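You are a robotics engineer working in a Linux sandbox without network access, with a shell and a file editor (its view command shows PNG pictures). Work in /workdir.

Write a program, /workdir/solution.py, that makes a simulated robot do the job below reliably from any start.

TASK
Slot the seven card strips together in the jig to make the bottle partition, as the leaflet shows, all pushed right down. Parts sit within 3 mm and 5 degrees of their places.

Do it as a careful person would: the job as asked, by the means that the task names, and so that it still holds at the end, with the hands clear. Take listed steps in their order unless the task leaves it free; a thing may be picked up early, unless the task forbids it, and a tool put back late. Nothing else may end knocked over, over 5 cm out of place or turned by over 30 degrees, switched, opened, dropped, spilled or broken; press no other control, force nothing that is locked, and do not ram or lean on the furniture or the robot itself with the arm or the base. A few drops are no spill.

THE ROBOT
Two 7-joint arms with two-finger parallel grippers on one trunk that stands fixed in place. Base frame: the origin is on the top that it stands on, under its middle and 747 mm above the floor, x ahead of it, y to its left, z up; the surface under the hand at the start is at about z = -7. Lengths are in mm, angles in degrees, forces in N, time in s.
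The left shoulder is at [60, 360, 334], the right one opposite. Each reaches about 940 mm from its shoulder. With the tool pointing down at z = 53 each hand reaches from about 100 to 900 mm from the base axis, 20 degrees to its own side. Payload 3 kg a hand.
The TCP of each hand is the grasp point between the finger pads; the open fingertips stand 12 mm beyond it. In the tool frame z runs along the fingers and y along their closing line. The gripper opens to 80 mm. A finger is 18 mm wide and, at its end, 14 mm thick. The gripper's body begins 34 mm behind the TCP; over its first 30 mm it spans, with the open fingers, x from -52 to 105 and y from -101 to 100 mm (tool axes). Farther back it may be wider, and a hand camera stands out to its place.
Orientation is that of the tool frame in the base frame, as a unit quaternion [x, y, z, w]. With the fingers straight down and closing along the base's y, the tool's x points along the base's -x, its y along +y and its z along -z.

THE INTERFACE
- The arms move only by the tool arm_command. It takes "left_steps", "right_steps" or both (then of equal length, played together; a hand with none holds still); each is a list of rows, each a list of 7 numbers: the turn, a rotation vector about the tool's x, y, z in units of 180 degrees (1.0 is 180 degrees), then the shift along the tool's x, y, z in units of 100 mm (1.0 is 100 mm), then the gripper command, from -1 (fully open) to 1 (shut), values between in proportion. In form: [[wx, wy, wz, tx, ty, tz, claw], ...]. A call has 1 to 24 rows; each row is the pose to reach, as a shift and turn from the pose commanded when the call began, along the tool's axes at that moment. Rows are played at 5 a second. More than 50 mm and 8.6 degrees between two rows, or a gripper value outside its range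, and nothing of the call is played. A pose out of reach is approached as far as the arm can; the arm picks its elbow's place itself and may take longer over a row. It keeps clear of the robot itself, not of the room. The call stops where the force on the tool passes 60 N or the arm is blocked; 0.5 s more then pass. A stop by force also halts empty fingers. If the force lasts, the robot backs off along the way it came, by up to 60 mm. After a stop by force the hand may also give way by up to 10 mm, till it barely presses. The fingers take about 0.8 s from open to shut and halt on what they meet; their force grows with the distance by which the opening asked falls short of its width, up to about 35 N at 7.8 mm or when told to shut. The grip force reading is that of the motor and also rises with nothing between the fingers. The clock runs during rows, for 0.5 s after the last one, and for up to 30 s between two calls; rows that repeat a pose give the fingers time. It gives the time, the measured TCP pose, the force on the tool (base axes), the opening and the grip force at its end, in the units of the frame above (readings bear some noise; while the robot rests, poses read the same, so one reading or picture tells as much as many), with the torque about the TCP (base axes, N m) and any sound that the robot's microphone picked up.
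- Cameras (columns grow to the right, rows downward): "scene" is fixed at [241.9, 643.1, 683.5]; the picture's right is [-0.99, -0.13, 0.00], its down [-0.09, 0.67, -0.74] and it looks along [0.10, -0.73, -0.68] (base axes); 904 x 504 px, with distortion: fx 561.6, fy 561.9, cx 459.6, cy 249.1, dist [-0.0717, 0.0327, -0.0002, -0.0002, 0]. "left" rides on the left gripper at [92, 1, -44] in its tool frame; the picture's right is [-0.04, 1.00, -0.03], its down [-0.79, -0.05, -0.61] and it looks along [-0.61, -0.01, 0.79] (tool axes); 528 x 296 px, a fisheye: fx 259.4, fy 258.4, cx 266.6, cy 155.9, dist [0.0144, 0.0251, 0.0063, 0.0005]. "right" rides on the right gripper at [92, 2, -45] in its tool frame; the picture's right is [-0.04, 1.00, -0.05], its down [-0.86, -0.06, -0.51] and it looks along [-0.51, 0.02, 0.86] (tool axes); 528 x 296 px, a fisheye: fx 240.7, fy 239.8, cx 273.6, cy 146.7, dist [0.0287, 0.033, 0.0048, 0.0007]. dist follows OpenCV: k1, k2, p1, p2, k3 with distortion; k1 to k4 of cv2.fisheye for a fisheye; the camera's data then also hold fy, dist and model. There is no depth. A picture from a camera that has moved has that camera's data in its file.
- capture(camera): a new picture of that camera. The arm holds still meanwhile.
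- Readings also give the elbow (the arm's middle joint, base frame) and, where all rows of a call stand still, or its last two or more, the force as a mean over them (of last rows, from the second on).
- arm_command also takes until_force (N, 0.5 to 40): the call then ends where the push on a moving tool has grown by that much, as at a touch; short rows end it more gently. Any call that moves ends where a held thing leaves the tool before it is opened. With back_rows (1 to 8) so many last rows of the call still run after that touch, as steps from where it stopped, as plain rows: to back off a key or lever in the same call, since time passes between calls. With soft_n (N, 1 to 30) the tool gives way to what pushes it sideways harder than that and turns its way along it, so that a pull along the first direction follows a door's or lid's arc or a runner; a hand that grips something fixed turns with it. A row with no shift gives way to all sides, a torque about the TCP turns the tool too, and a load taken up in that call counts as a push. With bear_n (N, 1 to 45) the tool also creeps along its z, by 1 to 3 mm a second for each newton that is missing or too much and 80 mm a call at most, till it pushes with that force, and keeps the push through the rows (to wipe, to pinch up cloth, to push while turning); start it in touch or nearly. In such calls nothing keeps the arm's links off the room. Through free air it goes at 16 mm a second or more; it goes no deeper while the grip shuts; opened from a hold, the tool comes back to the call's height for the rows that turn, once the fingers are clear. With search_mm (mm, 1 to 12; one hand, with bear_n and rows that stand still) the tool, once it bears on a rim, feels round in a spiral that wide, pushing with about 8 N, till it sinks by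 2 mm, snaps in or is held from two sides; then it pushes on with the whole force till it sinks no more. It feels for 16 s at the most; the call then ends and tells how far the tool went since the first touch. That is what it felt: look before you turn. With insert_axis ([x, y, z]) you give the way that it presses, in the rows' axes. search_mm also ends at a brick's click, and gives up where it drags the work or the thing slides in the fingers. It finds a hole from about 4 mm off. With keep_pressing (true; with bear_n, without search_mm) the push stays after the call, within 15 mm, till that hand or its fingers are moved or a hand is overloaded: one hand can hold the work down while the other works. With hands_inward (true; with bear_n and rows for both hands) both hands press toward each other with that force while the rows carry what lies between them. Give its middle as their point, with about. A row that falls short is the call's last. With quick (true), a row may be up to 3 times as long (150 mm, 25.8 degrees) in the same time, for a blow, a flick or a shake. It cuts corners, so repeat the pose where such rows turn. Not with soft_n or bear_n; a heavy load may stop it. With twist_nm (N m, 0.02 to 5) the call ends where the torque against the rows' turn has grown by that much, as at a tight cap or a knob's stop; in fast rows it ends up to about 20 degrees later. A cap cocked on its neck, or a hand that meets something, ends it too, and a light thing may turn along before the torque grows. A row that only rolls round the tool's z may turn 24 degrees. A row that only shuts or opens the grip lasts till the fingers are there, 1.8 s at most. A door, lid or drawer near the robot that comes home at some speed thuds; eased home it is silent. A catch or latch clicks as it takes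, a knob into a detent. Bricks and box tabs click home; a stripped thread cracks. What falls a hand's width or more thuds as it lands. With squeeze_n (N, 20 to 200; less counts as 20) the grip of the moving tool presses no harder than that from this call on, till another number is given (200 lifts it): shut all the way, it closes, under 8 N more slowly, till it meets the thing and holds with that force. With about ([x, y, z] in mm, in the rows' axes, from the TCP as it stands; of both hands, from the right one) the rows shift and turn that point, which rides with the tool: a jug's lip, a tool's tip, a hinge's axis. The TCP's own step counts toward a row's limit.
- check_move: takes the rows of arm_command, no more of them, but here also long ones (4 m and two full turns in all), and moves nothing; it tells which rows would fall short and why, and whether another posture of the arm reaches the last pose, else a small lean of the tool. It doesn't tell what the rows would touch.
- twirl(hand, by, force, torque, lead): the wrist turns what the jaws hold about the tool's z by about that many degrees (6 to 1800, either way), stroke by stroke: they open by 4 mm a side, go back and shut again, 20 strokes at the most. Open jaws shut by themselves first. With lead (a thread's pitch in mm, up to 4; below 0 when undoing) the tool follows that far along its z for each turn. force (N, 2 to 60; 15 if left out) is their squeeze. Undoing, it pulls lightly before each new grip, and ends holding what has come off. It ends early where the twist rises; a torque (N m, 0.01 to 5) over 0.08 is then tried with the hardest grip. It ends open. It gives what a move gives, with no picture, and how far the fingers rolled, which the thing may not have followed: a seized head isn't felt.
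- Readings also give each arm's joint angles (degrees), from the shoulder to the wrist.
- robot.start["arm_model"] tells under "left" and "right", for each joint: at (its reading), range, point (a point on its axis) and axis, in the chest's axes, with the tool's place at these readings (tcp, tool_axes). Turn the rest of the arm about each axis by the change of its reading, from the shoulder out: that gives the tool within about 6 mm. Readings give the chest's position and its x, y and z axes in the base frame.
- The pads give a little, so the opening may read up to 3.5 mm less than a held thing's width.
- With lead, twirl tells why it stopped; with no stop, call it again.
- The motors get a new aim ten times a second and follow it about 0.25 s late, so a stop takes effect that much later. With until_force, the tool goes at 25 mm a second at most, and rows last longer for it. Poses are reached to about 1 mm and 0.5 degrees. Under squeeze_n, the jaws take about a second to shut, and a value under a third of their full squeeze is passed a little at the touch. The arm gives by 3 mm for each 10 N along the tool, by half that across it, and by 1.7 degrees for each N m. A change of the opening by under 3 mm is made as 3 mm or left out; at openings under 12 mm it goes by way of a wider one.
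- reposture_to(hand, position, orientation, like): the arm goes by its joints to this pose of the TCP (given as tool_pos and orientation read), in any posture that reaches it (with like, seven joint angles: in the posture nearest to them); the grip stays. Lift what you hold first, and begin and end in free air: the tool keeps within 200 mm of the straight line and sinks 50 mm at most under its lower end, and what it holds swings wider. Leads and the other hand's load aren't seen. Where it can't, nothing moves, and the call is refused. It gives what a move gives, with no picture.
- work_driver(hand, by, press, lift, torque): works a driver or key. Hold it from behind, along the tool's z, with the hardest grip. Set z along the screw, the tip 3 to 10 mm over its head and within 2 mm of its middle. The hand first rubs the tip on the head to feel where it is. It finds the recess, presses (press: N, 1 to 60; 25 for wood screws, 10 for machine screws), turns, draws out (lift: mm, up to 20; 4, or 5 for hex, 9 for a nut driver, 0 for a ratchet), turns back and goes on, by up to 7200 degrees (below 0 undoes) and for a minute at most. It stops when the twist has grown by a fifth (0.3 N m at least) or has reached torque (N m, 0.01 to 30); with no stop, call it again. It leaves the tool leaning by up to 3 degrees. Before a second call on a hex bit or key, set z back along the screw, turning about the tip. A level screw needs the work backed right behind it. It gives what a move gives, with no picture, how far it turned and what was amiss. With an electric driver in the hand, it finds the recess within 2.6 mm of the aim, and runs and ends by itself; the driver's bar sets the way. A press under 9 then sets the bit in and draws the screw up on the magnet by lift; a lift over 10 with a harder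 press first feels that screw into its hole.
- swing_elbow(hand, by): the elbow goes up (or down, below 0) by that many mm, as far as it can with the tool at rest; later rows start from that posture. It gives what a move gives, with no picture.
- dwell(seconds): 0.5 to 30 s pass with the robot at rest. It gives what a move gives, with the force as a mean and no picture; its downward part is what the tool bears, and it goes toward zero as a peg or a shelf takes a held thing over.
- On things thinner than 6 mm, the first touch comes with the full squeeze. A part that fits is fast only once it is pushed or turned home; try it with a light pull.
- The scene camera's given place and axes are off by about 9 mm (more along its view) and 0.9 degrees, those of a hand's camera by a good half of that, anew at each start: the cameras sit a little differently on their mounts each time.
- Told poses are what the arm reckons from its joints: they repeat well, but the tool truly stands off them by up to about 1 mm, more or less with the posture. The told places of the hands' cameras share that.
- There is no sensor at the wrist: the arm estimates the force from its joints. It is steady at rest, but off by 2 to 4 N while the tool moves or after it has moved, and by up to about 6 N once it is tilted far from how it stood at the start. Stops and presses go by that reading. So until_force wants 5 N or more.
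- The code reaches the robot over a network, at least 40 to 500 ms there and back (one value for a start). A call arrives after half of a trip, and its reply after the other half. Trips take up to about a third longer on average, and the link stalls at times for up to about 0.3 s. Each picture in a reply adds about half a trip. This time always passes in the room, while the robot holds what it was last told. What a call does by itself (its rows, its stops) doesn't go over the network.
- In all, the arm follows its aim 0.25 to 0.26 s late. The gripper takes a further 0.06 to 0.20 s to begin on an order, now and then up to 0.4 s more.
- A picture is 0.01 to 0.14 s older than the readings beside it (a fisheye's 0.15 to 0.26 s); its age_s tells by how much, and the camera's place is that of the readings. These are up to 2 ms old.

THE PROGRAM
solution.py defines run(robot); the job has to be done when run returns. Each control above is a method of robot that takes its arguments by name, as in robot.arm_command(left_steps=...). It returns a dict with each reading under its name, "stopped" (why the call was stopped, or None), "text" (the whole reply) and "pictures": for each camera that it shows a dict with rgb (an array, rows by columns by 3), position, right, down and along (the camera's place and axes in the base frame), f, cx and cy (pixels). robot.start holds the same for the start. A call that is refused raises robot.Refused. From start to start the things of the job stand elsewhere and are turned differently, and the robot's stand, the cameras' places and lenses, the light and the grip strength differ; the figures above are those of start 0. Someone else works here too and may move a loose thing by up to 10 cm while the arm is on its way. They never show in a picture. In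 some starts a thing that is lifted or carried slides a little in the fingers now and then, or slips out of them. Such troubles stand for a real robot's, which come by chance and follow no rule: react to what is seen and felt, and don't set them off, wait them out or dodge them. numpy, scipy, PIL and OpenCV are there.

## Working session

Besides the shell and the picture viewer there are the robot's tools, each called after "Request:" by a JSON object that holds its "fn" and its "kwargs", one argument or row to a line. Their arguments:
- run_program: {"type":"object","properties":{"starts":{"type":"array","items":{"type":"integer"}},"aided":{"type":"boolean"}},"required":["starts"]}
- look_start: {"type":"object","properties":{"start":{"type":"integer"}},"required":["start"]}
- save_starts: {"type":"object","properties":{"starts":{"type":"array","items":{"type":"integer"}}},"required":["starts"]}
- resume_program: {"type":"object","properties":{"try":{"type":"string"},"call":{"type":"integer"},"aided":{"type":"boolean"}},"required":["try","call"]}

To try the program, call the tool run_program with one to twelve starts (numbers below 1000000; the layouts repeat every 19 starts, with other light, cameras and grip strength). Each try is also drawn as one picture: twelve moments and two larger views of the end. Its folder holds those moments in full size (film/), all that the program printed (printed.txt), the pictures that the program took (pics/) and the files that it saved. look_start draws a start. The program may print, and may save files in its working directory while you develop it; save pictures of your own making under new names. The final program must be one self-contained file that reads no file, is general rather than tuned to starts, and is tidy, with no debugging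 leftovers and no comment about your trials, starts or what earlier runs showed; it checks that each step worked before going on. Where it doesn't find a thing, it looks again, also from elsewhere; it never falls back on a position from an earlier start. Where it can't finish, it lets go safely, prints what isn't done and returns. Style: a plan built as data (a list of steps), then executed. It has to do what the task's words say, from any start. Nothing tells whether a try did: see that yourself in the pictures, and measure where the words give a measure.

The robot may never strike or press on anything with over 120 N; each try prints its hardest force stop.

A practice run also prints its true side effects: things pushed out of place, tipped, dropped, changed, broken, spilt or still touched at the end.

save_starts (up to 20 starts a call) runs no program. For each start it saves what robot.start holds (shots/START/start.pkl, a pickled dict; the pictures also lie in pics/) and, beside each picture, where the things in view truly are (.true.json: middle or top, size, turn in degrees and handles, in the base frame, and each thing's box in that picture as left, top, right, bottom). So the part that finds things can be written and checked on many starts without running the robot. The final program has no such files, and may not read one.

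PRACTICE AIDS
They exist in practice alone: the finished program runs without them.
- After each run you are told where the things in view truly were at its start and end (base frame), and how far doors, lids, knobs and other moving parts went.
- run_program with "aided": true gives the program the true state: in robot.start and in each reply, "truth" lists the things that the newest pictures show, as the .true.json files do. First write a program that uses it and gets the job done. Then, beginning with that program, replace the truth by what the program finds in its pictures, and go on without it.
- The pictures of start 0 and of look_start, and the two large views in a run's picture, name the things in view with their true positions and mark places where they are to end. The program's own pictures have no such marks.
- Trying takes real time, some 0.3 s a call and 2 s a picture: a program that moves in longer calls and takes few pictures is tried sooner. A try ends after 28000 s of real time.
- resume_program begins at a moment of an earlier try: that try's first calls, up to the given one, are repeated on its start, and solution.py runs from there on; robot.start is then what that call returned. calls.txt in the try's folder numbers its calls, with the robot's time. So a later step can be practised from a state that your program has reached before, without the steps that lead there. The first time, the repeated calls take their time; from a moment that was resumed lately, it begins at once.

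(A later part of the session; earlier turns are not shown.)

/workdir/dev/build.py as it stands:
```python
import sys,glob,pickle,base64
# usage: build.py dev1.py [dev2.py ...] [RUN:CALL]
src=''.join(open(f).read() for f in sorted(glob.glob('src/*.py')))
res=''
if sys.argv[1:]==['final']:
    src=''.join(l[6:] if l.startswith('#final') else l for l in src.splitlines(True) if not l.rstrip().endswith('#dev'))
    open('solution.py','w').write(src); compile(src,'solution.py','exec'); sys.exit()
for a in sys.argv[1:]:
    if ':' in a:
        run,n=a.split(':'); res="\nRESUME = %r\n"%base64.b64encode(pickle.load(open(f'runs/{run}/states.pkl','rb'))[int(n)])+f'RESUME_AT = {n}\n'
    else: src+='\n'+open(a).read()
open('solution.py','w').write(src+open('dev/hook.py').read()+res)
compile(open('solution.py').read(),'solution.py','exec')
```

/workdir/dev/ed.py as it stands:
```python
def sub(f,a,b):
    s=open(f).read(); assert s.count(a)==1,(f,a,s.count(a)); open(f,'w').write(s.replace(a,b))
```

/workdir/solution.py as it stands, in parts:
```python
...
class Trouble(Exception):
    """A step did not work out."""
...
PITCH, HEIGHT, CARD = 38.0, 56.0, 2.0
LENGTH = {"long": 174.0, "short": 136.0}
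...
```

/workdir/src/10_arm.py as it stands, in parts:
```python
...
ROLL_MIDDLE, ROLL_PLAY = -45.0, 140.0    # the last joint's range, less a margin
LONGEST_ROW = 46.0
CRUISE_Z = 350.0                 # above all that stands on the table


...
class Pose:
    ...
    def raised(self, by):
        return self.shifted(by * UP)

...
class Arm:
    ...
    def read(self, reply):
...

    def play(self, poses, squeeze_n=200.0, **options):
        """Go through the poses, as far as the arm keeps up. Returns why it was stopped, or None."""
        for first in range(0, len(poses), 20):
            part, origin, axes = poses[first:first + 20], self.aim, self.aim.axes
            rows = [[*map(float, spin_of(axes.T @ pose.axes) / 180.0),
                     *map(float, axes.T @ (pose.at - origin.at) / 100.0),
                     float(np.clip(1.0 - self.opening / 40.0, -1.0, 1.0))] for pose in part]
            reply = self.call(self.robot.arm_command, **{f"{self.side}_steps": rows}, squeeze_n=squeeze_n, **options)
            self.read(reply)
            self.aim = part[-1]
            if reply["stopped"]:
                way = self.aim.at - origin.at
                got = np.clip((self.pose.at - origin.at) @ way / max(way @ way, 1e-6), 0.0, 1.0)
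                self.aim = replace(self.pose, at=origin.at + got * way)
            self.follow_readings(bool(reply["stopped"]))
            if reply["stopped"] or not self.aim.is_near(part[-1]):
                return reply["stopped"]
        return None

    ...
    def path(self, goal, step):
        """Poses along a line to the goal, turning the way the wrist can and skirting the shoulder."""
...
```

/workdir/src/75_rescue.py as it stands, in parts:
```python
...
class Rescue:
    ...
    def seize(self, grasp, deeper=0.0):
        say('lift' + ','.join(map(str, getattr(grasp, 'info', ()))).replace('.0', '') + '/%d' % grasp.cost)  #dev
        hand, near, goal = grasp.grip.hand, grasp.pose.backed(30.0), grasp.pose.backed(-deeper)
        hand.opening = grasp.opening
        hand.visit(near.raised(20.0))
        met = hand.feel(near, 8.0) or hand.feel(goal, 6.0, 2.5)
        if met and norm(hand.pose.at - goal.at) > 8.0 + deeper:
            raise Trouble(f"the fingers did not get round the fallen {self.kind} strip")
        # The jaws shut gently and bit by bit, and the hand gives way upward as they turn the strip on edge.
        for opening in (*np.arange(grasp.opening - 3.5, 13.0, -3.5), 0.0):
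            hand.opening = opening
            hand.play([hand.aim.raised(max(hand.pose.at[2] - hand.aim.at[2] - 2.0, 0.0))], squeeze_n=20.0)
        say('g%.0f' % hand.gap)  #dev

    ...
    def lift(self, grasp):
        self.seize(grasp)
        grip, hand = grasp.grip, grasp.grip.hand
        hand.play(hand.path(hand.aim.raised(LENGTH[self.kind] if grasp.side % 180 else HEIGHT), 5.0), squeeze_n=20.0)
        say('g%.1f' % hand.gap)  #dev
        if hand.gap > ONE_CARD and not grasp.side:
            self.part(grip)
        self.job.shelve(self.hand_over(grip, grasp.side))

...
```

Request:
{"fn": "resume_program", "kwargs": {
  "try": "083_start170",
  "call": 279,
  "aided": true
}}

```text
start 170: the program ran to its end; ended at 1198 s after 301 calls; force stops 2, the hardest at 60 N; side effects: none; picture: runs/090_start170/film.png
truly, at the start (base frame, mm): long strip middle [211.0, -218.0, 24.0], turned -13.0 degrees; long strip middle [237.0, -129.0, 24.0], turned 167.0 degrees; long strip middle [230.0, -160.0, 24.0], turned -13.0 degrees; short strip middle [317.0, 220.0, 24.0], turned 167.0 degrees; short strip middle [310.0, 189.0, 24.0], turned -13.0 degrees; short strip middle [223.0, -191.0, 24.0], turned -13.0 degrees; short strip middle [324.0, 251.0, 24.0], turned -13.0 degrees; spine cloth roll middle [585.0, 287.0, 3.0], turned -122.0 degrees; leaflet middle [502.0, -9.0, 118.0], turned -95.0 degrees; green swatch middle [429.0, 339.0, 9.0], turned -103.0 degrees; blue swatch middle [423.0, 416.0, 9.0], turned -104.0 degrees; cut board pile middle [454.0, -371.0, 47.0], turned 29.0 degrees; orange swatch middle [467.0, 499.0, 9.0], turned -120.0 degrees; spine cloth roll middle [318.0, -323.0, 3.0], turned -150.0 degrees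; purple swatch middle [269.0, 375.0, 9.0], turned -103.0 degrees; leaflet middle [673.0, 528.0, 118.0], turned -103.0 degrees
truly, at the end (base frame, mm): long strip middle [211.0, -219.0, 24.0], turned -13.0 degrees; long strip middle [237.0, -129.0, 24.0], turned 167.0 degrees; long strip middle [307.0, 17.0, 28.0], turned -103.0 degrees; short strip middle [317.0, 220.0, 24.0], turned 167.0 degrees; short strip middle [310.0, 189.0, 24.0], turned -13.0 degrees; short strip middle [223.0, -191.0, 24.0], turned -13.0 degrees; short strip middle [324.0, 251.0, 24.0], turned -13.0 degrees; spine cloth roll middle [318.0, -323.0, 3.0], turned -150.0 degrees; cut board pile middle [454.0, -371.0, 47.0], turned 29.0 degrees; red swatch middle [336.0, 521.0, 9.0], turned -105.0 degrees; title cover middle [325.0, 697.0, 10.0], turned -103.0 degrees; leaflet middle [502.0, -9.0, 118.0], turned -95.0 degrees; binding nut middle [241.0, 567.0, -4.0], turned 103.0 degrees; cream swatch middle [255.0, 468.0, 9.0], turned -127.0 degrees; orange swatch middle [467.0, 499.0, 9.0], turned -120.0 degrees; blue swatch middle [423.0, 416.0, 9.0], turned -104.0 degrees
liftl,38,0,0,-56,15,0/3 g19 g14.5 part Setback: the left arm was stopped: the force on the tool passed its limit at 60 N (the readings are from after the stop); the commanded pose is now the measured one.
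. . . <45,-142,7 t60 y-179 w9 TRUE 45,-134,2 t60> <45,-134,3 t60 y-179 w12> . . . liftl,38,0,0,60,8,0/7 g14 g0.0 Setback: the fingers do not hold the long strip.
<46,-135,3 t59 y179 w12> <46,-135,3 t59 y179 w13> <46,-135,3 t59 y179 w11> <46,-135,3 t59 y179 w16> <46,-135,3 t59 y179 w11> . . . liftl,38,0,0,60,10,0/6 g15 g0.7 OK

END l-5,-251,23/5 l0,-157,23/0 l36,1,27/0 s0,201,23/0 s0,169,23/0 s0,-221,23/0 s0,232,23/0
real 511 cpu 156
```

```bash
cd /workdir && head -16 runs/090_start170/trace.txt | sed 's/STOP  the force on the tool//' | cut -c1-140
```

```text
280 t550 arm l [75.3 -107.8 104.8] h0.1 p0.2 b-0.3 F[-0.2 -0.2 0.1] g35.4 NEWl[-5.4 -250.0 22.8] y0 t5 NEWl[39.9 -116.5 3.8] y0 t57 NEWl[35.
281 t554 arm l [75.5 -106.7 46.3] h0.1 p-0.1 b0.1 F[0.3 1.0 0.1] g35.4 until=8.0  
282 t557 arm l [75.6 -107.3 16.0] h-0.1 p-0.1 b0.1 F[0.5 -0.3 0.4] g35.4 until=6.0  
283 t558 arm l [75.6 -107.3 15.9] h-0.1 p-0.1 b0.1 F[0.5 -0.3 0.5] g31.5 squee=20.0  
284 t560 arm l [75.6 -107.3 15.9] h-0.1 p-0.1 b0.1 F[0.4 -0.2 0.4] g28.5 squee=20.0  
285 t562 arm l [75.8 -107.1 16.3] h-0.1 p-0.1 b0.0 F[1.0 0.3 1.9] g24.6 squee=20.0  
286 t563 arm l [76.5 -106.6 18.1] h0.1 p-0.0 b-0.1 F[-0.2 4.1 6.4] g21.4 NEWl[41.1 -117.2 4.8] y0 t54 squee=20.0  
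287 t564 arm l [76.7 -107.0 19.0] h-0.1 p0.1 b-0.4 F[0.4 2.2 6.9] g20.0 squee=20.0  
288 t566 arm l [76.6 -107.1 19.5] h-0.2 p-0.0 b-0.3 F[0.4 2.2 7.2] g19.1 NEWl[41.3 -118.2 5.8] y0 t52 squee=20.0  
289 t567 arm l [76.5 -107.4 20.0] h0.1 p0.2 b-0.4 F[-1.4 1.8 6.7] g18.9 squee=20.0  
290 t568 arm l [76.9 -107.0 25.2] h-0.3 p0.0 b-0.6 F[-1.2 3.0 4.0] g14.5 NEWl[40.3 -118.4 6.8] y-2 t49 squee=20.0  passed its limit  ['stops
291 t570 arm l [78.9 -110.0 41.5] h-0.2 p-0.2 b-1.5 F[-1.6 1.4 7.0] g1.6 in[-36.3 -0.8 -26.7] t2   passed its limit  ['stops so far: 2, the 
292 t571 arm l [79.2 -110.2 41.5] h-0.2 p-0.1 b0.1 F[-0.5 -0.0 5.3] g1.6 in[-36.5 -0.6 -26.7] t2   
293 t572 arm l [78.6 -110.0 41.5] h-0.2 p-0.1 b0.4 F[-0.8 0.3 1.9] g1.6 in[-36.2 0.1 -26.7] t1 until=8.0  
294 t573 arm l [78.4 -110.1 41.5] h-0.2 p0.1 b0.5 F[-1.7 0.4 1.5] g1.6 in[-36.0 0.2 -26.7] t0 until=8.0  changed by as muc 
295 t576 arm l [79.6 -109.5 41.7] h-0.2 p0.1 b-0.2 F[-0.6 0.9 4.9] g1.6 in[-36.2 -0.1 -26.9] t1   
```

```bash
cd /workdir && python3 - <<'EOF'
exec(open('dev/ed.py').read())
f='src/75_rescue.py'
sub(f,'''        hand.play(hand.path(hand.aim.raised(LENGTH[self.kind] if grasp.side % 180 else HEIGHT), 5.0), squeeze_n=20.0)
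''','''        clear = hand.aim.raised(LENGTH[self.kind] if grasp.side % 180 else HEIGHT)
        if all(hand.play(hand.path(clear, 5.0), squeeze_n=GENTLE_SQUEEZE) for _ in range(4)):
            raise Trouble(f"the fallen {self.kind} strip is stuck")
''')
sub(f,'squeeze_n=20.0','squeeze_n=GENTLE_SQUEEZE')
sub('src/10_arm.py','squeeze_n=200.0, **options','squeeze_n=FULL_SQUEEZE, **options')
sub('src/10_arm.py','LONGEST_ROW = 46.0\n','LONGEST_ROW = 46.0\nGENTLE_SQUEEZE, FULL_SQUEEZE = 20.0, 200.0\n')
EOF
python3 dev/build.py final; wc -l solution.py; awk 'length>120{print FILENAME": "FNR": "length}' solution.py; python3 -m pyflakes solution.py 2>&1 | head; python3 - <<'EOF'
import re,collections
s=open('/workdir/solution.py').read()
names=set(re.findall(r'def (\w+)',s))|set(re.findall(r'\b[A-Z][A-Z_]+\b',s))
print([n for n in names if len(re.findall(r'\b'+n+r'\b',s))<2])
EOF
awk 'length>120' solution.py; sed -n '/picking up a strip that has fallen/,/def grasps/p' solution.py
```

```text
1653 solution.py
solution.py: 694: 127
solution.py: 790: 124
solution.py: 802: 125
solution.py: 1365: 125
solution.py: 1520: 123
python3.13: No module named pyflakes
['__matmul__', 'BORDER_REPLICATE', 'INTER_LINEAR', 'ZY', '__add__']
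    return fit_shape(views, shape, guess.nudged(changes[worth.argmax()]), (2, 2, 0.1, 0.05, 0.05, 0.5), (2, 1.5), others).frame
        yield np.array([[*(at + end * np.array([-v, u])), view.picture["f"]] for end in (-half, half)]) @ view.camera.axes.T
            worth = sum(other.clearness(first[:, None] + np.float32(shares) * ways, ways / 100.0) for other in views).mean(1)
                yield from (replace(shove, cost=shove.cost + grasp.cost + 3.0 + number / 8.0, poses=shove.poses[:number + 2])
            return hand.effort(pose) + 10.0 * hand.strain(pose.raised(LIFT)) + 20.0 * (not hand.fits(pose, 0.0, obstacles))
# ---------------------------------------------------------------- picking up a strip that has fallen

# The trunk's foot and bracket and the arms' base plates, in the base frame; the rest of the bench, in the jig's.
ROBOT_FEET = (box((-52, 52), (-52, 52), (-30, 75)) + box((0, 78), (-30, 30), (-30, 115))
              + box((-90, 152), (255, 465), (-30, 10)) + box((-90, 152), (-465, -255), (-30, 10)))
OTHERS_ROOM = sum((box(xs, ys, (-30, 15)) for xs, ys in (
    ((-500, 500), (300, 900)), ((-500, 500), (-900, -310)), ((105, 500), (-900, 900)))), NOTHING)
TABLE = box((-900, 900), (-900, 900), (TABLE_Z - 30.0, TABLE_Z))
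BANKS = (0.0, 12.0, 22.0, 28.0, 34.0, 45.0)
HOLDS = (20.0, 15.0, 12.0, 10.0, 8.0)      # how far the fingertips go past the strip's edge
TEETH = {"long": (0, 38, -38, 73, -73, 85, -85), "short": (19, -19, 52, -52, 63, -63, 70, -70)}

# A strip's sides by their angle from the top edge, with the cost of taking it there. For handing it over from there:
# the slant of both tools, the pitch of the new grip and its side.
SIDES = {0: 0.0, 90: 6.0, 180: 4.0, 270: 4.0}
HANDING = {90: (45.0, 0.0, 180), 180: (80.0, 20.0, 0), 270: (45.0, 0.0, 0)}
MEETING = np.array([400.0, 0.0, 400.0])

# Ways to push with the fingers: the tool's heading against the push, the opening, and how far they stand out ahead.
PUSHERS = ((0.0, 20.0, 9.0), (180.0, 20.0, 9.0), (90.0, 0.0, 14.0), (-90.0, 0.0, 14.0))
SHOVE_STEP = 5.0
POOR_GRASP = 12.0      # from this cost on, it may pay to push the strip to a better spot first


@dataclass(frozen=True, eq=False)
class Grasp:
    """A way to take a fallen strip by one of its sides."""
    cost: float
    grip: Grip
    side: int
    pose: Pose
    opening: float


@dataclass(frozen=True, eq=False)
class Shove:
    """A way to push a fallen strip along."""
    cost: float
    hand: Hand
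    opening: float
    poses: list


def side_up(kind, side):
    """In a strip's frame, the frame of a like strip that has its top edge where this one has the side."""
    reach = (LENGTH[kind] - HEIGHT) / 2 if side % 180 else 0.0
    return ORIGIN.nudged([0, 0, 0, 0, side, 0]) @ Frame.level(reach * UP)


class Rescue:
    """One step toward getting a fallen strip back into a rack."""

    def __init__(self, job, strip, place):
        self.job, self.hands, self.obstacles = job, job.hands, job.obstacles
        self.kind, self.frame, self.place = strip.kind, strip.frame, place

    @property
    def is_astride(self):
        (x, y, _), (along, _, upright) = np.abs(self.frame.at), np.diag(self.frame.axes)
        return self.kind == self.place.kind == "short" and x < 6.0 and y < 87.0 and min(abs(along), upright) > 0.97

    def choose(self):
        """The next thing to do: to lift the strip, or else to push it to a better spot. None if there is no way."""
        grasp = next(self.grasps(self.frame), None)
        remedies = [(self.shift if self.is_astride else self.lift, grasp)] if grasp else []
        if not grasp or grasp.cost > POOR_GRASP:
            remedies += [(self.push, shove) for shove in self.shoves()]
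        return min(remedies, key=lambda remedy: remedy[1].cost, default=None)

    def grasps(self, lying):
```

```bash
cd /workdir && ls && wc -l src/* solution.py && awk 'length>120 {print FILENAME": "FNR": "$0}' src/*.py && cat dev/build.py
```

```text
dev
old
pics
runs
shots
solution.py
src
src_v1
start0
v
    95 src/00_head.py
   230 src/10_arm.py
   132 src/20_view.py
   152 src/30_parts.py
    87 src/40_jig.py
    58 src/50_strips.py
   110 src/55_fallen.py
   177 src/60_hand.py
   121 src/70_load.py
   231 src/75_rescue.py
   295 src/80_job.py
  1653 solution.py
  3341 total
src/40_jig.py: 87:     return fit_shape(views, shape, guess.nudged(changes[worth.argmax()]), (2, 2, 0.1, 0.05, 0.05, 0.5), (2, 1.5), others).frame
src/55_fallen.py: 39:         yield np.array([[*(at + end * np.array([-v, u])), view.picture["f"]] for end in (-half, half)]) @ view.camera.axes.T
src/55_fallen.py: 51:             worth = sum(other.clearness(first[:, None] + np.float32(shares) * ways, ways / 100.0) for other in views).mean(1)
src/55_fallen.py: 109:     DBG.update(plain=plain, worth=best and evidence(plain, best, known), best=best, guesses=[evidence(plain, strip, known) for strip in fitted])  #dev
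src/75_rescue.py: 90:                 object.__setattr__(options[-1], 'info', (hand.side[0], float(along), float(pitch), bank, round(skew), hold, side))  #dev
src/75_rescue.py: 216:                 yield from (replace(shove, cost=shove.cost + grasp.cost + 3.0 + number / 8.0, poses=shove.poses[:number + 2])
src/75_rescue.py: 222:         say('push%s%d,%d,g%d' % (hand.side[0], *((shove.poses[-1].at - shove.poses[1].at) @ hand.jig.axes)[:2], shove.opening))  #dev
src/80_job.py: 115:         note('plan', strip.kind, source.at, grip.hand.side, grip.along, grip.pitch, round(source.yaw), round(target.yaw), strip.frame.change_to(seen[0].frame))  #dev
src/80_job.py: 147:             return hand.effort(pose) + 10.0 * hand.strain(pose.raised(LIFT)) + 20.0 * (not hand.fits(pose, 0.0, obstacles))
src/80_job.py: 260:         return any(checkpoint(job, self.words) or attempt(self.action, job, *self.arguments) for _ in range(self.tries))  #dev
import sys,glob,pickle,base64
# usage: build.py dev1.py [dev2.py ...] [RUN:CALL]
src=''.join(open(f).read() for f in sorted(glob.glob('src/*.py')))
res=''
if sys.argv[1:]==['final']:
    src=''.join(l[6:] if l.startswith('#final') else l for l in src.splitlines(True) if not l.rstrip().endswith('#dev'))
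    open('solution.py','w').write(src); compile(src,'solution.py','exec'); sys.exit()
for a in sys.argv[1:]:
    if ':' in a:
        run,n=a.split(':'); res="\nRESUME = %r\n"%base64.b64encode(pickle.load(open(f'runs/{run}/states.pkl','rb'))[int(n)])+f'RESUME_AT = {n}\n'
    else: src+='\n'+open(a).read()
open('solution.py','w').write(src+open('dev/hook.py').read()+res)
compile(open('solution.py').read(),'solution.py','exec')
```

```bash
cd /workdir && cat src/00_head.py src/10_arm.py src/20_view.py
```

```text
"""Slot seven card strips together in a jig to make a bottle partition."""
import itertools
from contextlib import suppress
from dataclasses import dataclass, replace
from functools import cached_property
from typing import Callable

import cv2
import numpy as np
from scipy.ndimage import gaussian_filter1d
from scipy.optimize import linprog
from scipy.spatial.transform import Rotation

UP = np.array([0.0, 0.0, 1.0])


class Trouble(Exception):
    """A step did not work out."""


class OutOfReach(Trouble):
    """An arm fell short of a pose."""


def turn(axes, degrees):
    return Rotation.from_euler(axes, degrees, degrees=True).as_matrix()


def spin(vector):
    return Rotation.from_rotvec(vector, degrees=True).as_matrix()


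def spin_of(matrix):
    return Rotation.from_matrix(matrix).as_rotvec(degrees=True)


def swing(way, to):
    """The shortest turn from one direction to another."""
    return Rotation.align_vectors(to, way)[0].as_matrix()


def wrap(degrees):
    return (degrees + 180.0) % 360.0 - 180.0


def norm(vectors):
    return np.linalg.norm(vectors, axis=-1)


def around(reach, step):
    """Even steps to both sides of zero."""
    return step * np.arange(-(reach // step), reach // step + 1)


def grid(*ranges):
    """Every combination of the given values, one to a row."""
    return np.stack(np.meshgrid(*ranges, indexing="ij"), -1).reshape(-1, len(ranges)).astype(float)


@dataclass(frozen=True, eq=False)
class Frame:
    """Where a thing is: its origin, its axes as columns, and its size against nominal."""
    at: np.ndarray
    axes: np.ndarray
    scale: float = 1.0

    @classmethod
    def level(cls, at, yaw=0.0, scale=1.0):
        return cls(np.array(at, float), turn("z", yaw), scale)

    @property
    def yaw(self):
        return np.degrees(np.arctan2(self.axes[1, 0], self.axes[0, 0]))

    @property
    def inverse(self):
        return Frame(-self.at @ self.axes / self.scale, self.axes.T, 1.0 / self.scale)

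    def point(self, own):
        return self.at + self.scale * np.asarray(own, float) @ self.axes.T

    def __matmul__(self, inner):
        return Frame(self.point(inner.at), self.axes @ inner.axes, self.scale * inner.scale)

    def nudged(self, change, pivot=(0.0, 0.0, 0.0)):
        """Shifted by three numbers and turned by three more, in its own axes and about its own point."""
        axes = spin(change[3:])
        return self @ Frame(np.add(change[:3], pivot) - axes @ pivot, axes)

    def change_to(self, other):
        step = self.inverse @ other
        return np.concatenate([step.at, spin_of(step.axes)])


ORIGIN = Frame.level([0, 0, 0])

# ---------------------------------------------------------------- the arms

FINGERS_DOWN = np.diag([-1.0, 1.0, -1.0])
FINGERTIP = 12.0                 # beyond the TCP
GIVE = 0.3                       # mm along the tool for each newton
WRIST_BACK, WRIST_ASIDE = 207.0, 88.0
UPPER_ARM, FOREARM, FOREARM_CRANK = 327.0, 393.0, 12.0
EASY_SPAN = (245.0, 670.0)       # shoulder to wrist, well within the elbow's range
FULL_SPAN = (195.0, 705.0)
ROLL_MIDDLE, ROLL_PLAY = -45.0, 140.0    # the last joint's range, less a margin
LONGEST_ROW = 46.0
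GENTLE_SQUEEZE, FULL_SQUEEZE = 20.0, 200.0
CRUISE_Z = 350.0                 # above all that stands on the table


@dataclass(frozen=True)
class Pose:
    """A tool pose. The heading runs from the hand's camera to its fingers; pitch lifts the camera."""
    at: np.ndarray
    heading: float
    pitch: float = 0.0
    bank: float = 0.0

    @classmethod
    def of(cls, at, axes):
        heading, pitch, bank = Rotation.from_matrix(axes @ FINGERS_DOWN).as_euler("ZYX", degrees=True)
        return cls(np.array(at, float), heading, pitch, bank)

    @cached_property
    def axes(self):
        return turn("ZYX", [self.heading, self.pitch, self.bank]) @ FINGERS_DOWN

    @property
    def frame(self):
        return Frame(self.at, self.axes)

    def shifted(self, by):
        return replace(self, at=self.at + by)

    def raised(self, by):
        return self.shifted(by * UP)

    def backed(self, by):
        return self.shifted(-by * self.axes[:, 2])

    def at_height(self, z):
        return self.raised(z - self.at[2])

    def is_near(self, other):
        return norm(self.at - other.at) < 2.5 and norm(spin_of(self.axes @ other.axes.T)) < 1.5


class Arm:
    """One arm: its readings, its reach and its moves."""

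    def __init__(self, robot, side):
        self.robot, self.side = robot, side
        self.sign = 1.0 if side == "left" else -1.0
        start = robot.start
        self.shoulder = np.add(start["chest position"], start["arm_model"][side]["point"][0])
        self.read(start)
        self.aim = self.pose
        self.opening = self.gap
        self.missed = []

    def read(self, reply):
        def own(name):
            return reply[f"{self.side}_{name}"]
        self.pose = Pose.of(own("tool_pos"), Rotation.from_quat(own("orientation")).as_matrix())
        self.force = np.array(own("wrist_force"), float)
        self.gap = own("finger_gap")
        self.joints = own("joint angles")
        self.elbow = np.array(own("elbow"), float)

    def call(self, control, **arguments):
        try:
            return control(**arguments)
        except self.robot.Refused as refusal:
            raise Trouble(f"the {self.side} arm refused a call: {refusal}") from refusal

    @property
    def holds(self):
        return self.opening == 0.0 and self.gap > 0.25

    def wrist_offset(self, pose):
        return pose.at - WRIST_BACK * pose.axes[:, 2] - self.shoulder

    def wrist(self, pose):
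        """The way from shoulder to wrist with the elbow up: across the tool's axis, and along it."""
        offset, axis = self.wrist_offset(pose), pose.axes[:, 2]
        return norm(offset - offset @ axis * axis) - WRIST_ASIDE, offset @ axis

    def span(self, pose):
        return np.hypot(*self.wrist(pose))

    def bend(self, pose):
        """How far the wrist is bent. It may wind itself up when it passes through straight."""
        span = self.span(pose)
        inner = np.arccos(min((span ** 2 + FOREARM ** 2 - UPPER_ARM ** 2) / (2.0 * span * FOREARM), 1.0))
        return np.degrees(np.arctan2(*self.wrist(pose)) - inner) - FOREARM_CRANK

    def bearing(self, pose):
        offset = self.wrist_offset(pose)
        return np.degrees(np.arctan2(offset[1], offset[0]))

    def roll(self, pose):
        """How far the last joint stands from the middle of its range."""
        return wrap(self.sign * (pose.heading - self.bearing(pose)) - ROLL_MIDDLE)

    def strain(self, pose):
        """0 for an easy pose, 1 at the edge of the reach; more beyond it, and near poses that the arm has missed."""
        span = self.span(pose)
        misses = sum(norm((pose.at - other.at)[:2]) < 100.0 and abs(wrap(pose.heading - other.heading)) < 40.0
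                     for other in self.missed)
        return 0.3 * misses + max(0.0, (EASY_SPAN[0] - span) / (EASY_SPAN[0] - FULL_SPAN[0]),
                                  (span - EASY_SPAN[1]) / (FULL_SPAN[1] - EASY_SPAN[1]),
                                  (abs(self.roll(pose)) - ROLL_PLAY) / 15.0 + 1.0, -self.bend(pose) / 25.0)

    def within(self, pose, low=EASY_SPAN[0], high=EASY_SPAN[1]):
        """The pose, moved toward or away from the shoulder till the span is within the limits."""
        for _ in range(6):
            span = self.span(pose)
            pose = pose.shifted(turn("z", self.bearing(pose))[:, 0] * (np.clip(span, low, high) - span))
        return pose

    def play(self, poses, squeeze_n=FULL_SQUEEZE, **options):
        """Go through the poses, as far as the arm keeps up. Returns why it was stopped, or None."""
        for first in range(0, len(poses), 20):
            part, origin, axes = poses[first:first + 20], self.aim, self.aim.axes
            rows = [[*map(float, spin_of(axes.T @ pose.axes) / 180.0),
                     *map(float, axes.T @ (pose.at - origin.at) / 100.0),
                     float(np.clip(1.0 - self.opening / 40.0, -1.0, 1.0))] for pose in part]
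            reply = self.call(self.robot.arm_command, **{f"{self.side}_steps": rows}, squeeze_n=squeeze_n, **options)
            self.read(reply)
            self.aim = part[-1]
            if reply["stopped"]:
                way = self.aim.at - origin.at
                got = np.clip((self.pose.at - origin.at) @ way / max(way @ way, 1e-6), 0.0, 1.0)
                self.aim = replace(self.pose, at=origin.at + got * way)
            self.follow_readings(bool(reply["stopped"]))
            if reply["stopped"] or not self.aim.is_near(part[-1]):
                return reply["stopped"]
        return None

    def follow_readings(self, stopped):
        """Keep the reckoned aim near the readings, unless a load holds the arm off its aim."""
        if norm(self.force) > 4.0 and not stopped:
            return
        miss = self.pose.at - self.aim.at
        twist = spin_of(self.pose.axes @ self.aim.axes.T)
        share = 1.0 if norm(miss) > 3.0 or norm(twist) > 1.5 else 0.25
        self.aim = Pose.of(self.aim.at + share * miss, spin(share * twist) @ self.aim.axes)

    def path(self, goal, step):
        """Poses along a line to the goal, turning the way the wrist can and skirting the shoulder."""
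        origin = self.aim
        sweep = self.sign * (self.roll(goal) - self.roll(origin)) + wrap(self.bearing(goal) - self.bearing(origin))
        angles = np.array([sweep, goal.pitch - origin.pitch, goal.bank - origin.bank])
        count = int(max(norm(goal.at - origin.at) / step, norm(angles) / 7.0)) + 1
        nearest = min(EASY_SPAN[0], self.span(origin) - 3.0, self.span(goal) - 3.0)
        begin = np.array([origin.heading, origin.pitch, origin.bank])
        poses = [Pose(origin.at + (goal.at - origin.at) * k, *(begin + angles * k))
                 for k in np.arange(1, count + 1) / count]
        if norm((goal.at - origin.at)[:2]) < 30.0:
            return poses
        poses = [self.cleared(self.within(pose, nearest, np.inf)) for pose in poses[:-1]] + poses[-1:]
        return [replace(pose, at=at) for before, pose in zip([origin, *poses], poses)
                for at in np.linspace(before.at, pose.at, int(norm(pose.at - before.at) / LONGEST_ROW) + 2)[1:]]

    def cleared(self, pose):
        return pose

    def go(self, goal, step=30.0):
        """Move through free air, and make sure of the arrival."""
        for _ in range(3):
            stopped = self.play(self.path(goal, step) + [goal])
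            if stopped:
                raise Trouble(f"the {self.side} arm was stopped: {stopped.split('): ')[-1]}")
            if self.pose.is_near(goal):
                return
        if self.wound_up:
            self.unwind()
        else:
            self.missed.append(goal)
        raise OutOfReach(f"the {self.side} arm does not reach {goal.at.round()}")

    def feel(self, goal, force, step=4.0):
        """Move slowly toward the goal. True if the force ended the move."""
        return bool(self.play(self.path(goal, step), until_force=force))

    def set_jaws(self, opening, rows=3):
        self.opening = opening
        self.play([self.aim] * rows)

    def mend_posture(self):
        """Bring the elbow back up if it has wandered to the side, and undo a twist of the arm."""
        across = turn("z", self.bearing(self.pose))[:, 1]
        if abs((self.elbow - self.shoulder) @ across) > 90.0:
            self.read(self.call(self.robot.swing_elbow, hand=self.side, by=200.0))
        if self.wound_up and not self.holds:
            here = self.aim
            self.rise()
            self.unwind()
            self.go(here, 40.0)

    @property
    def wound_up(self):
        return abs(self.joints[2]) > 90.0 or abs(self.joints[4]) > 130.0

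    def unwind(self):
        """Go up high by the joints, into the arm's plain posture."""
        goal = self.within(Pose(self.aim.at, 0.0).at_height(CRUISE_Z))
        like = [-self.sign * self.bearing(goal), -10.0, 0.0, 135.0, 0.0, 55.0, self.roll(goal) + ROLL_MIDDLE]
        self.read(self.call(self.robot.reposture_to, hand=self.side, position=goal.at.tolist(), like=like,
                            orientation=Rotation.from_matrix(goal.axes).as_quat().tolist()))
        self.aim = self.pose

    def rise(self):
        if self.aim.at[2] < CRUISE_Z - 10.0:
            self.go(self.within(self.aim.at_height(CRUISE_Z)), 45.0)

    def cruise(self, goal):
        """Go up high, and on to a pose up there."""
        if norm(self.aim.at - goal.at) > 10.0:
            self.rise()
            self.go(goal, 40.0)

    def park(self):
        self.cruise(Pose(self.shoulder + turn("z", 40.0 * self.sign)[:, 0] * 360.0, 0.0).at_height(CRUISE_Z))


# ---------------------------------------------------------------- shapes, in mm at nominal size

@dataclass(frozen=True, eq=False)
class Shape:
    """A body as its edges (n, 2, 3) and as convex blocks, each a set of planes (k, 4)."""
    edges: np.ndarray
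    blocks: tuple

    def __add__(self, other):
        return Shape(np.concatenate([self.edges, other.edges]), self.blocks + other.blocks)

    def placed(self, frame):
        def move(planes):
            normals = planes[:, :3] @ frame.axes.T
            return np.column_stack([normals, frame.scale * planes[:, 3] + normals @ frame.at])
        return Shape(frame.point(self.edges), tuple(map(move, self.blocks)))

    def distance(self, points):
        """About how far the points lie outside the body."""
        return np.min([(planes[:, :3] @ points.T - planes[:, 3:]).max(0) for planes in self.blocks], axis=0)

    def tops(self, points):
        """The height of the body, or else of the table, over or under each point."""
        levels = np.arange(TABLE_Z, HEIGHT + 1.0, 0.5)
        columns = (points * [1.0, 1.0, 0.0])[:, None] + levels[:, None] * UP
        return np.where(self.distance(columns.reshape(-1, 3)).reshape(len(points), -1) <= 0.0, levels, TABLE_Z).max(1)

    def hides(self, eye, points, margin=-0.05):
        """Which points lie behind the body (grown by the margin) as seen from the eye."""
        hidden = np.zeros(len(points), bool)
        for planes in self.blocks:
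            room = planes[:, 3] + margin - planes[:, :3] @ eye
            rate = (points - eye) @ planes[:, :3].T
            share = room / np.where(np.abs(rate) < 1e-9, 1e-9, rate)
            enter = np.where(rate <= -1e-9, share, 0.0).max(1)
            leave = np.where(rate > -1e-9, share, 1.0).min(1)
            hidden |= np.maximum(enter, 0.0) < np.minimum(leave, 1.0)
        return hidden


NOTHING = Shape(np.zeros((0, 2, 3)), ())


def prism(outline, axis, low, high):
    """An outline in the two other axes, drawn out along one axis. It hides what its hull hides."""
    outline = np.array(outline, float)
    low, high = sorted((low, high))
    first, second = np.insert(outline, axis, low, 1), np.insert(outline, axis, high, 1)
    edges = np.concatenate([np.stack(pair, 1) for pair in (
        (first, np.roll(first, -1, 0)), (second, np.roll(second, -1, 0)), (first, second))])
    hull = outline[cv2.convexHull(outline.astype(np.float32), returnPoints=False)[:, 0]]
    sides = np.roll(hull, -1, 0) - hull
    normals = np.column_stack([sides[:, 1], -sides[:, 0]]) / norm(sides)[:, None]
    normals *= np.sign(np.sum(normals * (hull - hull.mean(0)), 1))[:, None]
    walls = np.column_stack([np.insert(normals, axis, 0.0, 1), np.sum(normals * hull, 1)])
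    caps = [[*np.eye(3)[axis], high], [*-np.eye(3)[axis], -low]]
    return Shape(edges, (np.vstack([walls, caps]),))


def box(xs, ys, zs):
    return prism([(xs[0], ys[0]), (xs[1], ys[0]), (xs[1], ys[1]), (xs[0], ys[1])], 2, *zs)


def dots(edges, counts):
    """So many points on each edge, and the edges' directions there."""
    edge = np.repeat(np.arange(len(counts)), counts)
    share = (np.arange(len(edge)) - (np.cumsum(counts) - counts)[edge] + 0.5) / counts[edge]
    ways = edges[edge, 1] - edges[edge, 0]
    return edges[edge, 0] + share[:, None] * ways, ways / norm(ways)[:, None]


PITCH, HEIGHT, CARD = 38.0, 56.0, 2.0
LENGTH = {"long": 174.0, "short": 136.0}
SLOTS = {"long": (-57.0, -19.0, 19.0, 57.0), "short": (-38.0, 0.0, 38.0)}
PLATE = np.array([79.6, 109.8])          # half the jig's width and length
TABLE_Z, RACK_Z = -12.0, -3.5            # the table and the racks' floors, against the jig's floor
RACK_SLOTS = {"left": (-34.0, 0.0, 34.0), "right": (-51.0, -17.0, 17.0, 51.0)}


def comb(slots, end, foot, top, axis, low, high):
    """A row of teeth, with a chamfered slot for a strip between each two."""
    def flank(at, side):
        if abs(at) == end:
            return [(at, foot), (at, top)]
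        return [(at + 1.4 * side, foot), (at + 1.4 * side, top - 4.0), (at + 3.8 * side, top)]
    marks = (-end, *slots, end)
    return sum((prism(flank(first, 1) + flank(second, -1)[::-1], axis, low, high)
                for first, second in zip(marks, marks[1:])), NOTHING)


def jig_shape():
    """The jig: a plate with a wall and a comb at each end. The long strips run along its y."""
    shape = box((-PLATE[0], PLATE[0]), (-PLATE[1], PLATE[1]), (TABLE_Z, 0.0))
    wall = np.array([(87.5, 0), (101, 0), (101, 24.3), (89.9, 24.3), (87.5, 20.2)])
    for end in (1, -1):
        shape += prism(wall * [end, 1], 0, -57.9, 57.9)
        shape += comb((-PITCH, 0.0, PITCH), 57.9, 0.0, 20.2, 1, 73.0 * end, 87.5 * end)
    return shape


def rack_shape(slots, comb_x):
    """A rack: a plate with two combs. Its strips run along its x."""
    end = slots[-1] + 19.0
    return sum((comb(slots, end, RACK_Z, RACK_Z + 14.0, 0, x - 9.0, x + 9.0) for x in (comb_x, -comb_x)),
               box((-50.0, 50.0), (-end, end), (TABLE_Z, RACK_Z)))


def strip_shape(kind, thickness=CARD):
    """An upright strip about its middle: x along it, y through it."""
    half, top = LENGTH[kind] / 2, HEIGHT / 2
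    notch = [(-4.6, top), (-1.3, top - 5), (-1.3, 0), (1.3, 0), (1.3, top - 5), (4.6, top)]
    outline = [(-half, top), *[(slot + x, z) for slot in SLOTS[kind] for x, z in notch],
               (half, top), (half, -top), (-half, -top)]
    return prism(np.array(outline) * [1, 1 if kind == "long" else -1], 1, -thickness / 2, thickness / 2)


def leaflet_depth(points):
    """How far points of the jig's frame lie within the room that is left for the leaflet, which leans behind it."""
    return points[..., 0] - 100.0 - 0.5 * (points[..., 2] - TABLE_Z)


def finger_shape(gap):
    """Both fingers in the tool's frame, a little oversize."""
    side = np.array([(-0.5, 13), (16, 13), (29, -20), (29, -60), (-0.5, -60)]) + [gap / 2, 0]
    return prism(side, 0, -10, 10) + prism(side * [-1, 1], 0, -10, 10)


JIG = jig_shape()
RACKS = {"left": rack_shape(RACK_SLOTS["left"], 38.0), "right": rack_shape(RACK_SLOTS["right"], 19.0)}
STRIPS = {kind: strip_shape(kind) for kind in LENGTH}
```

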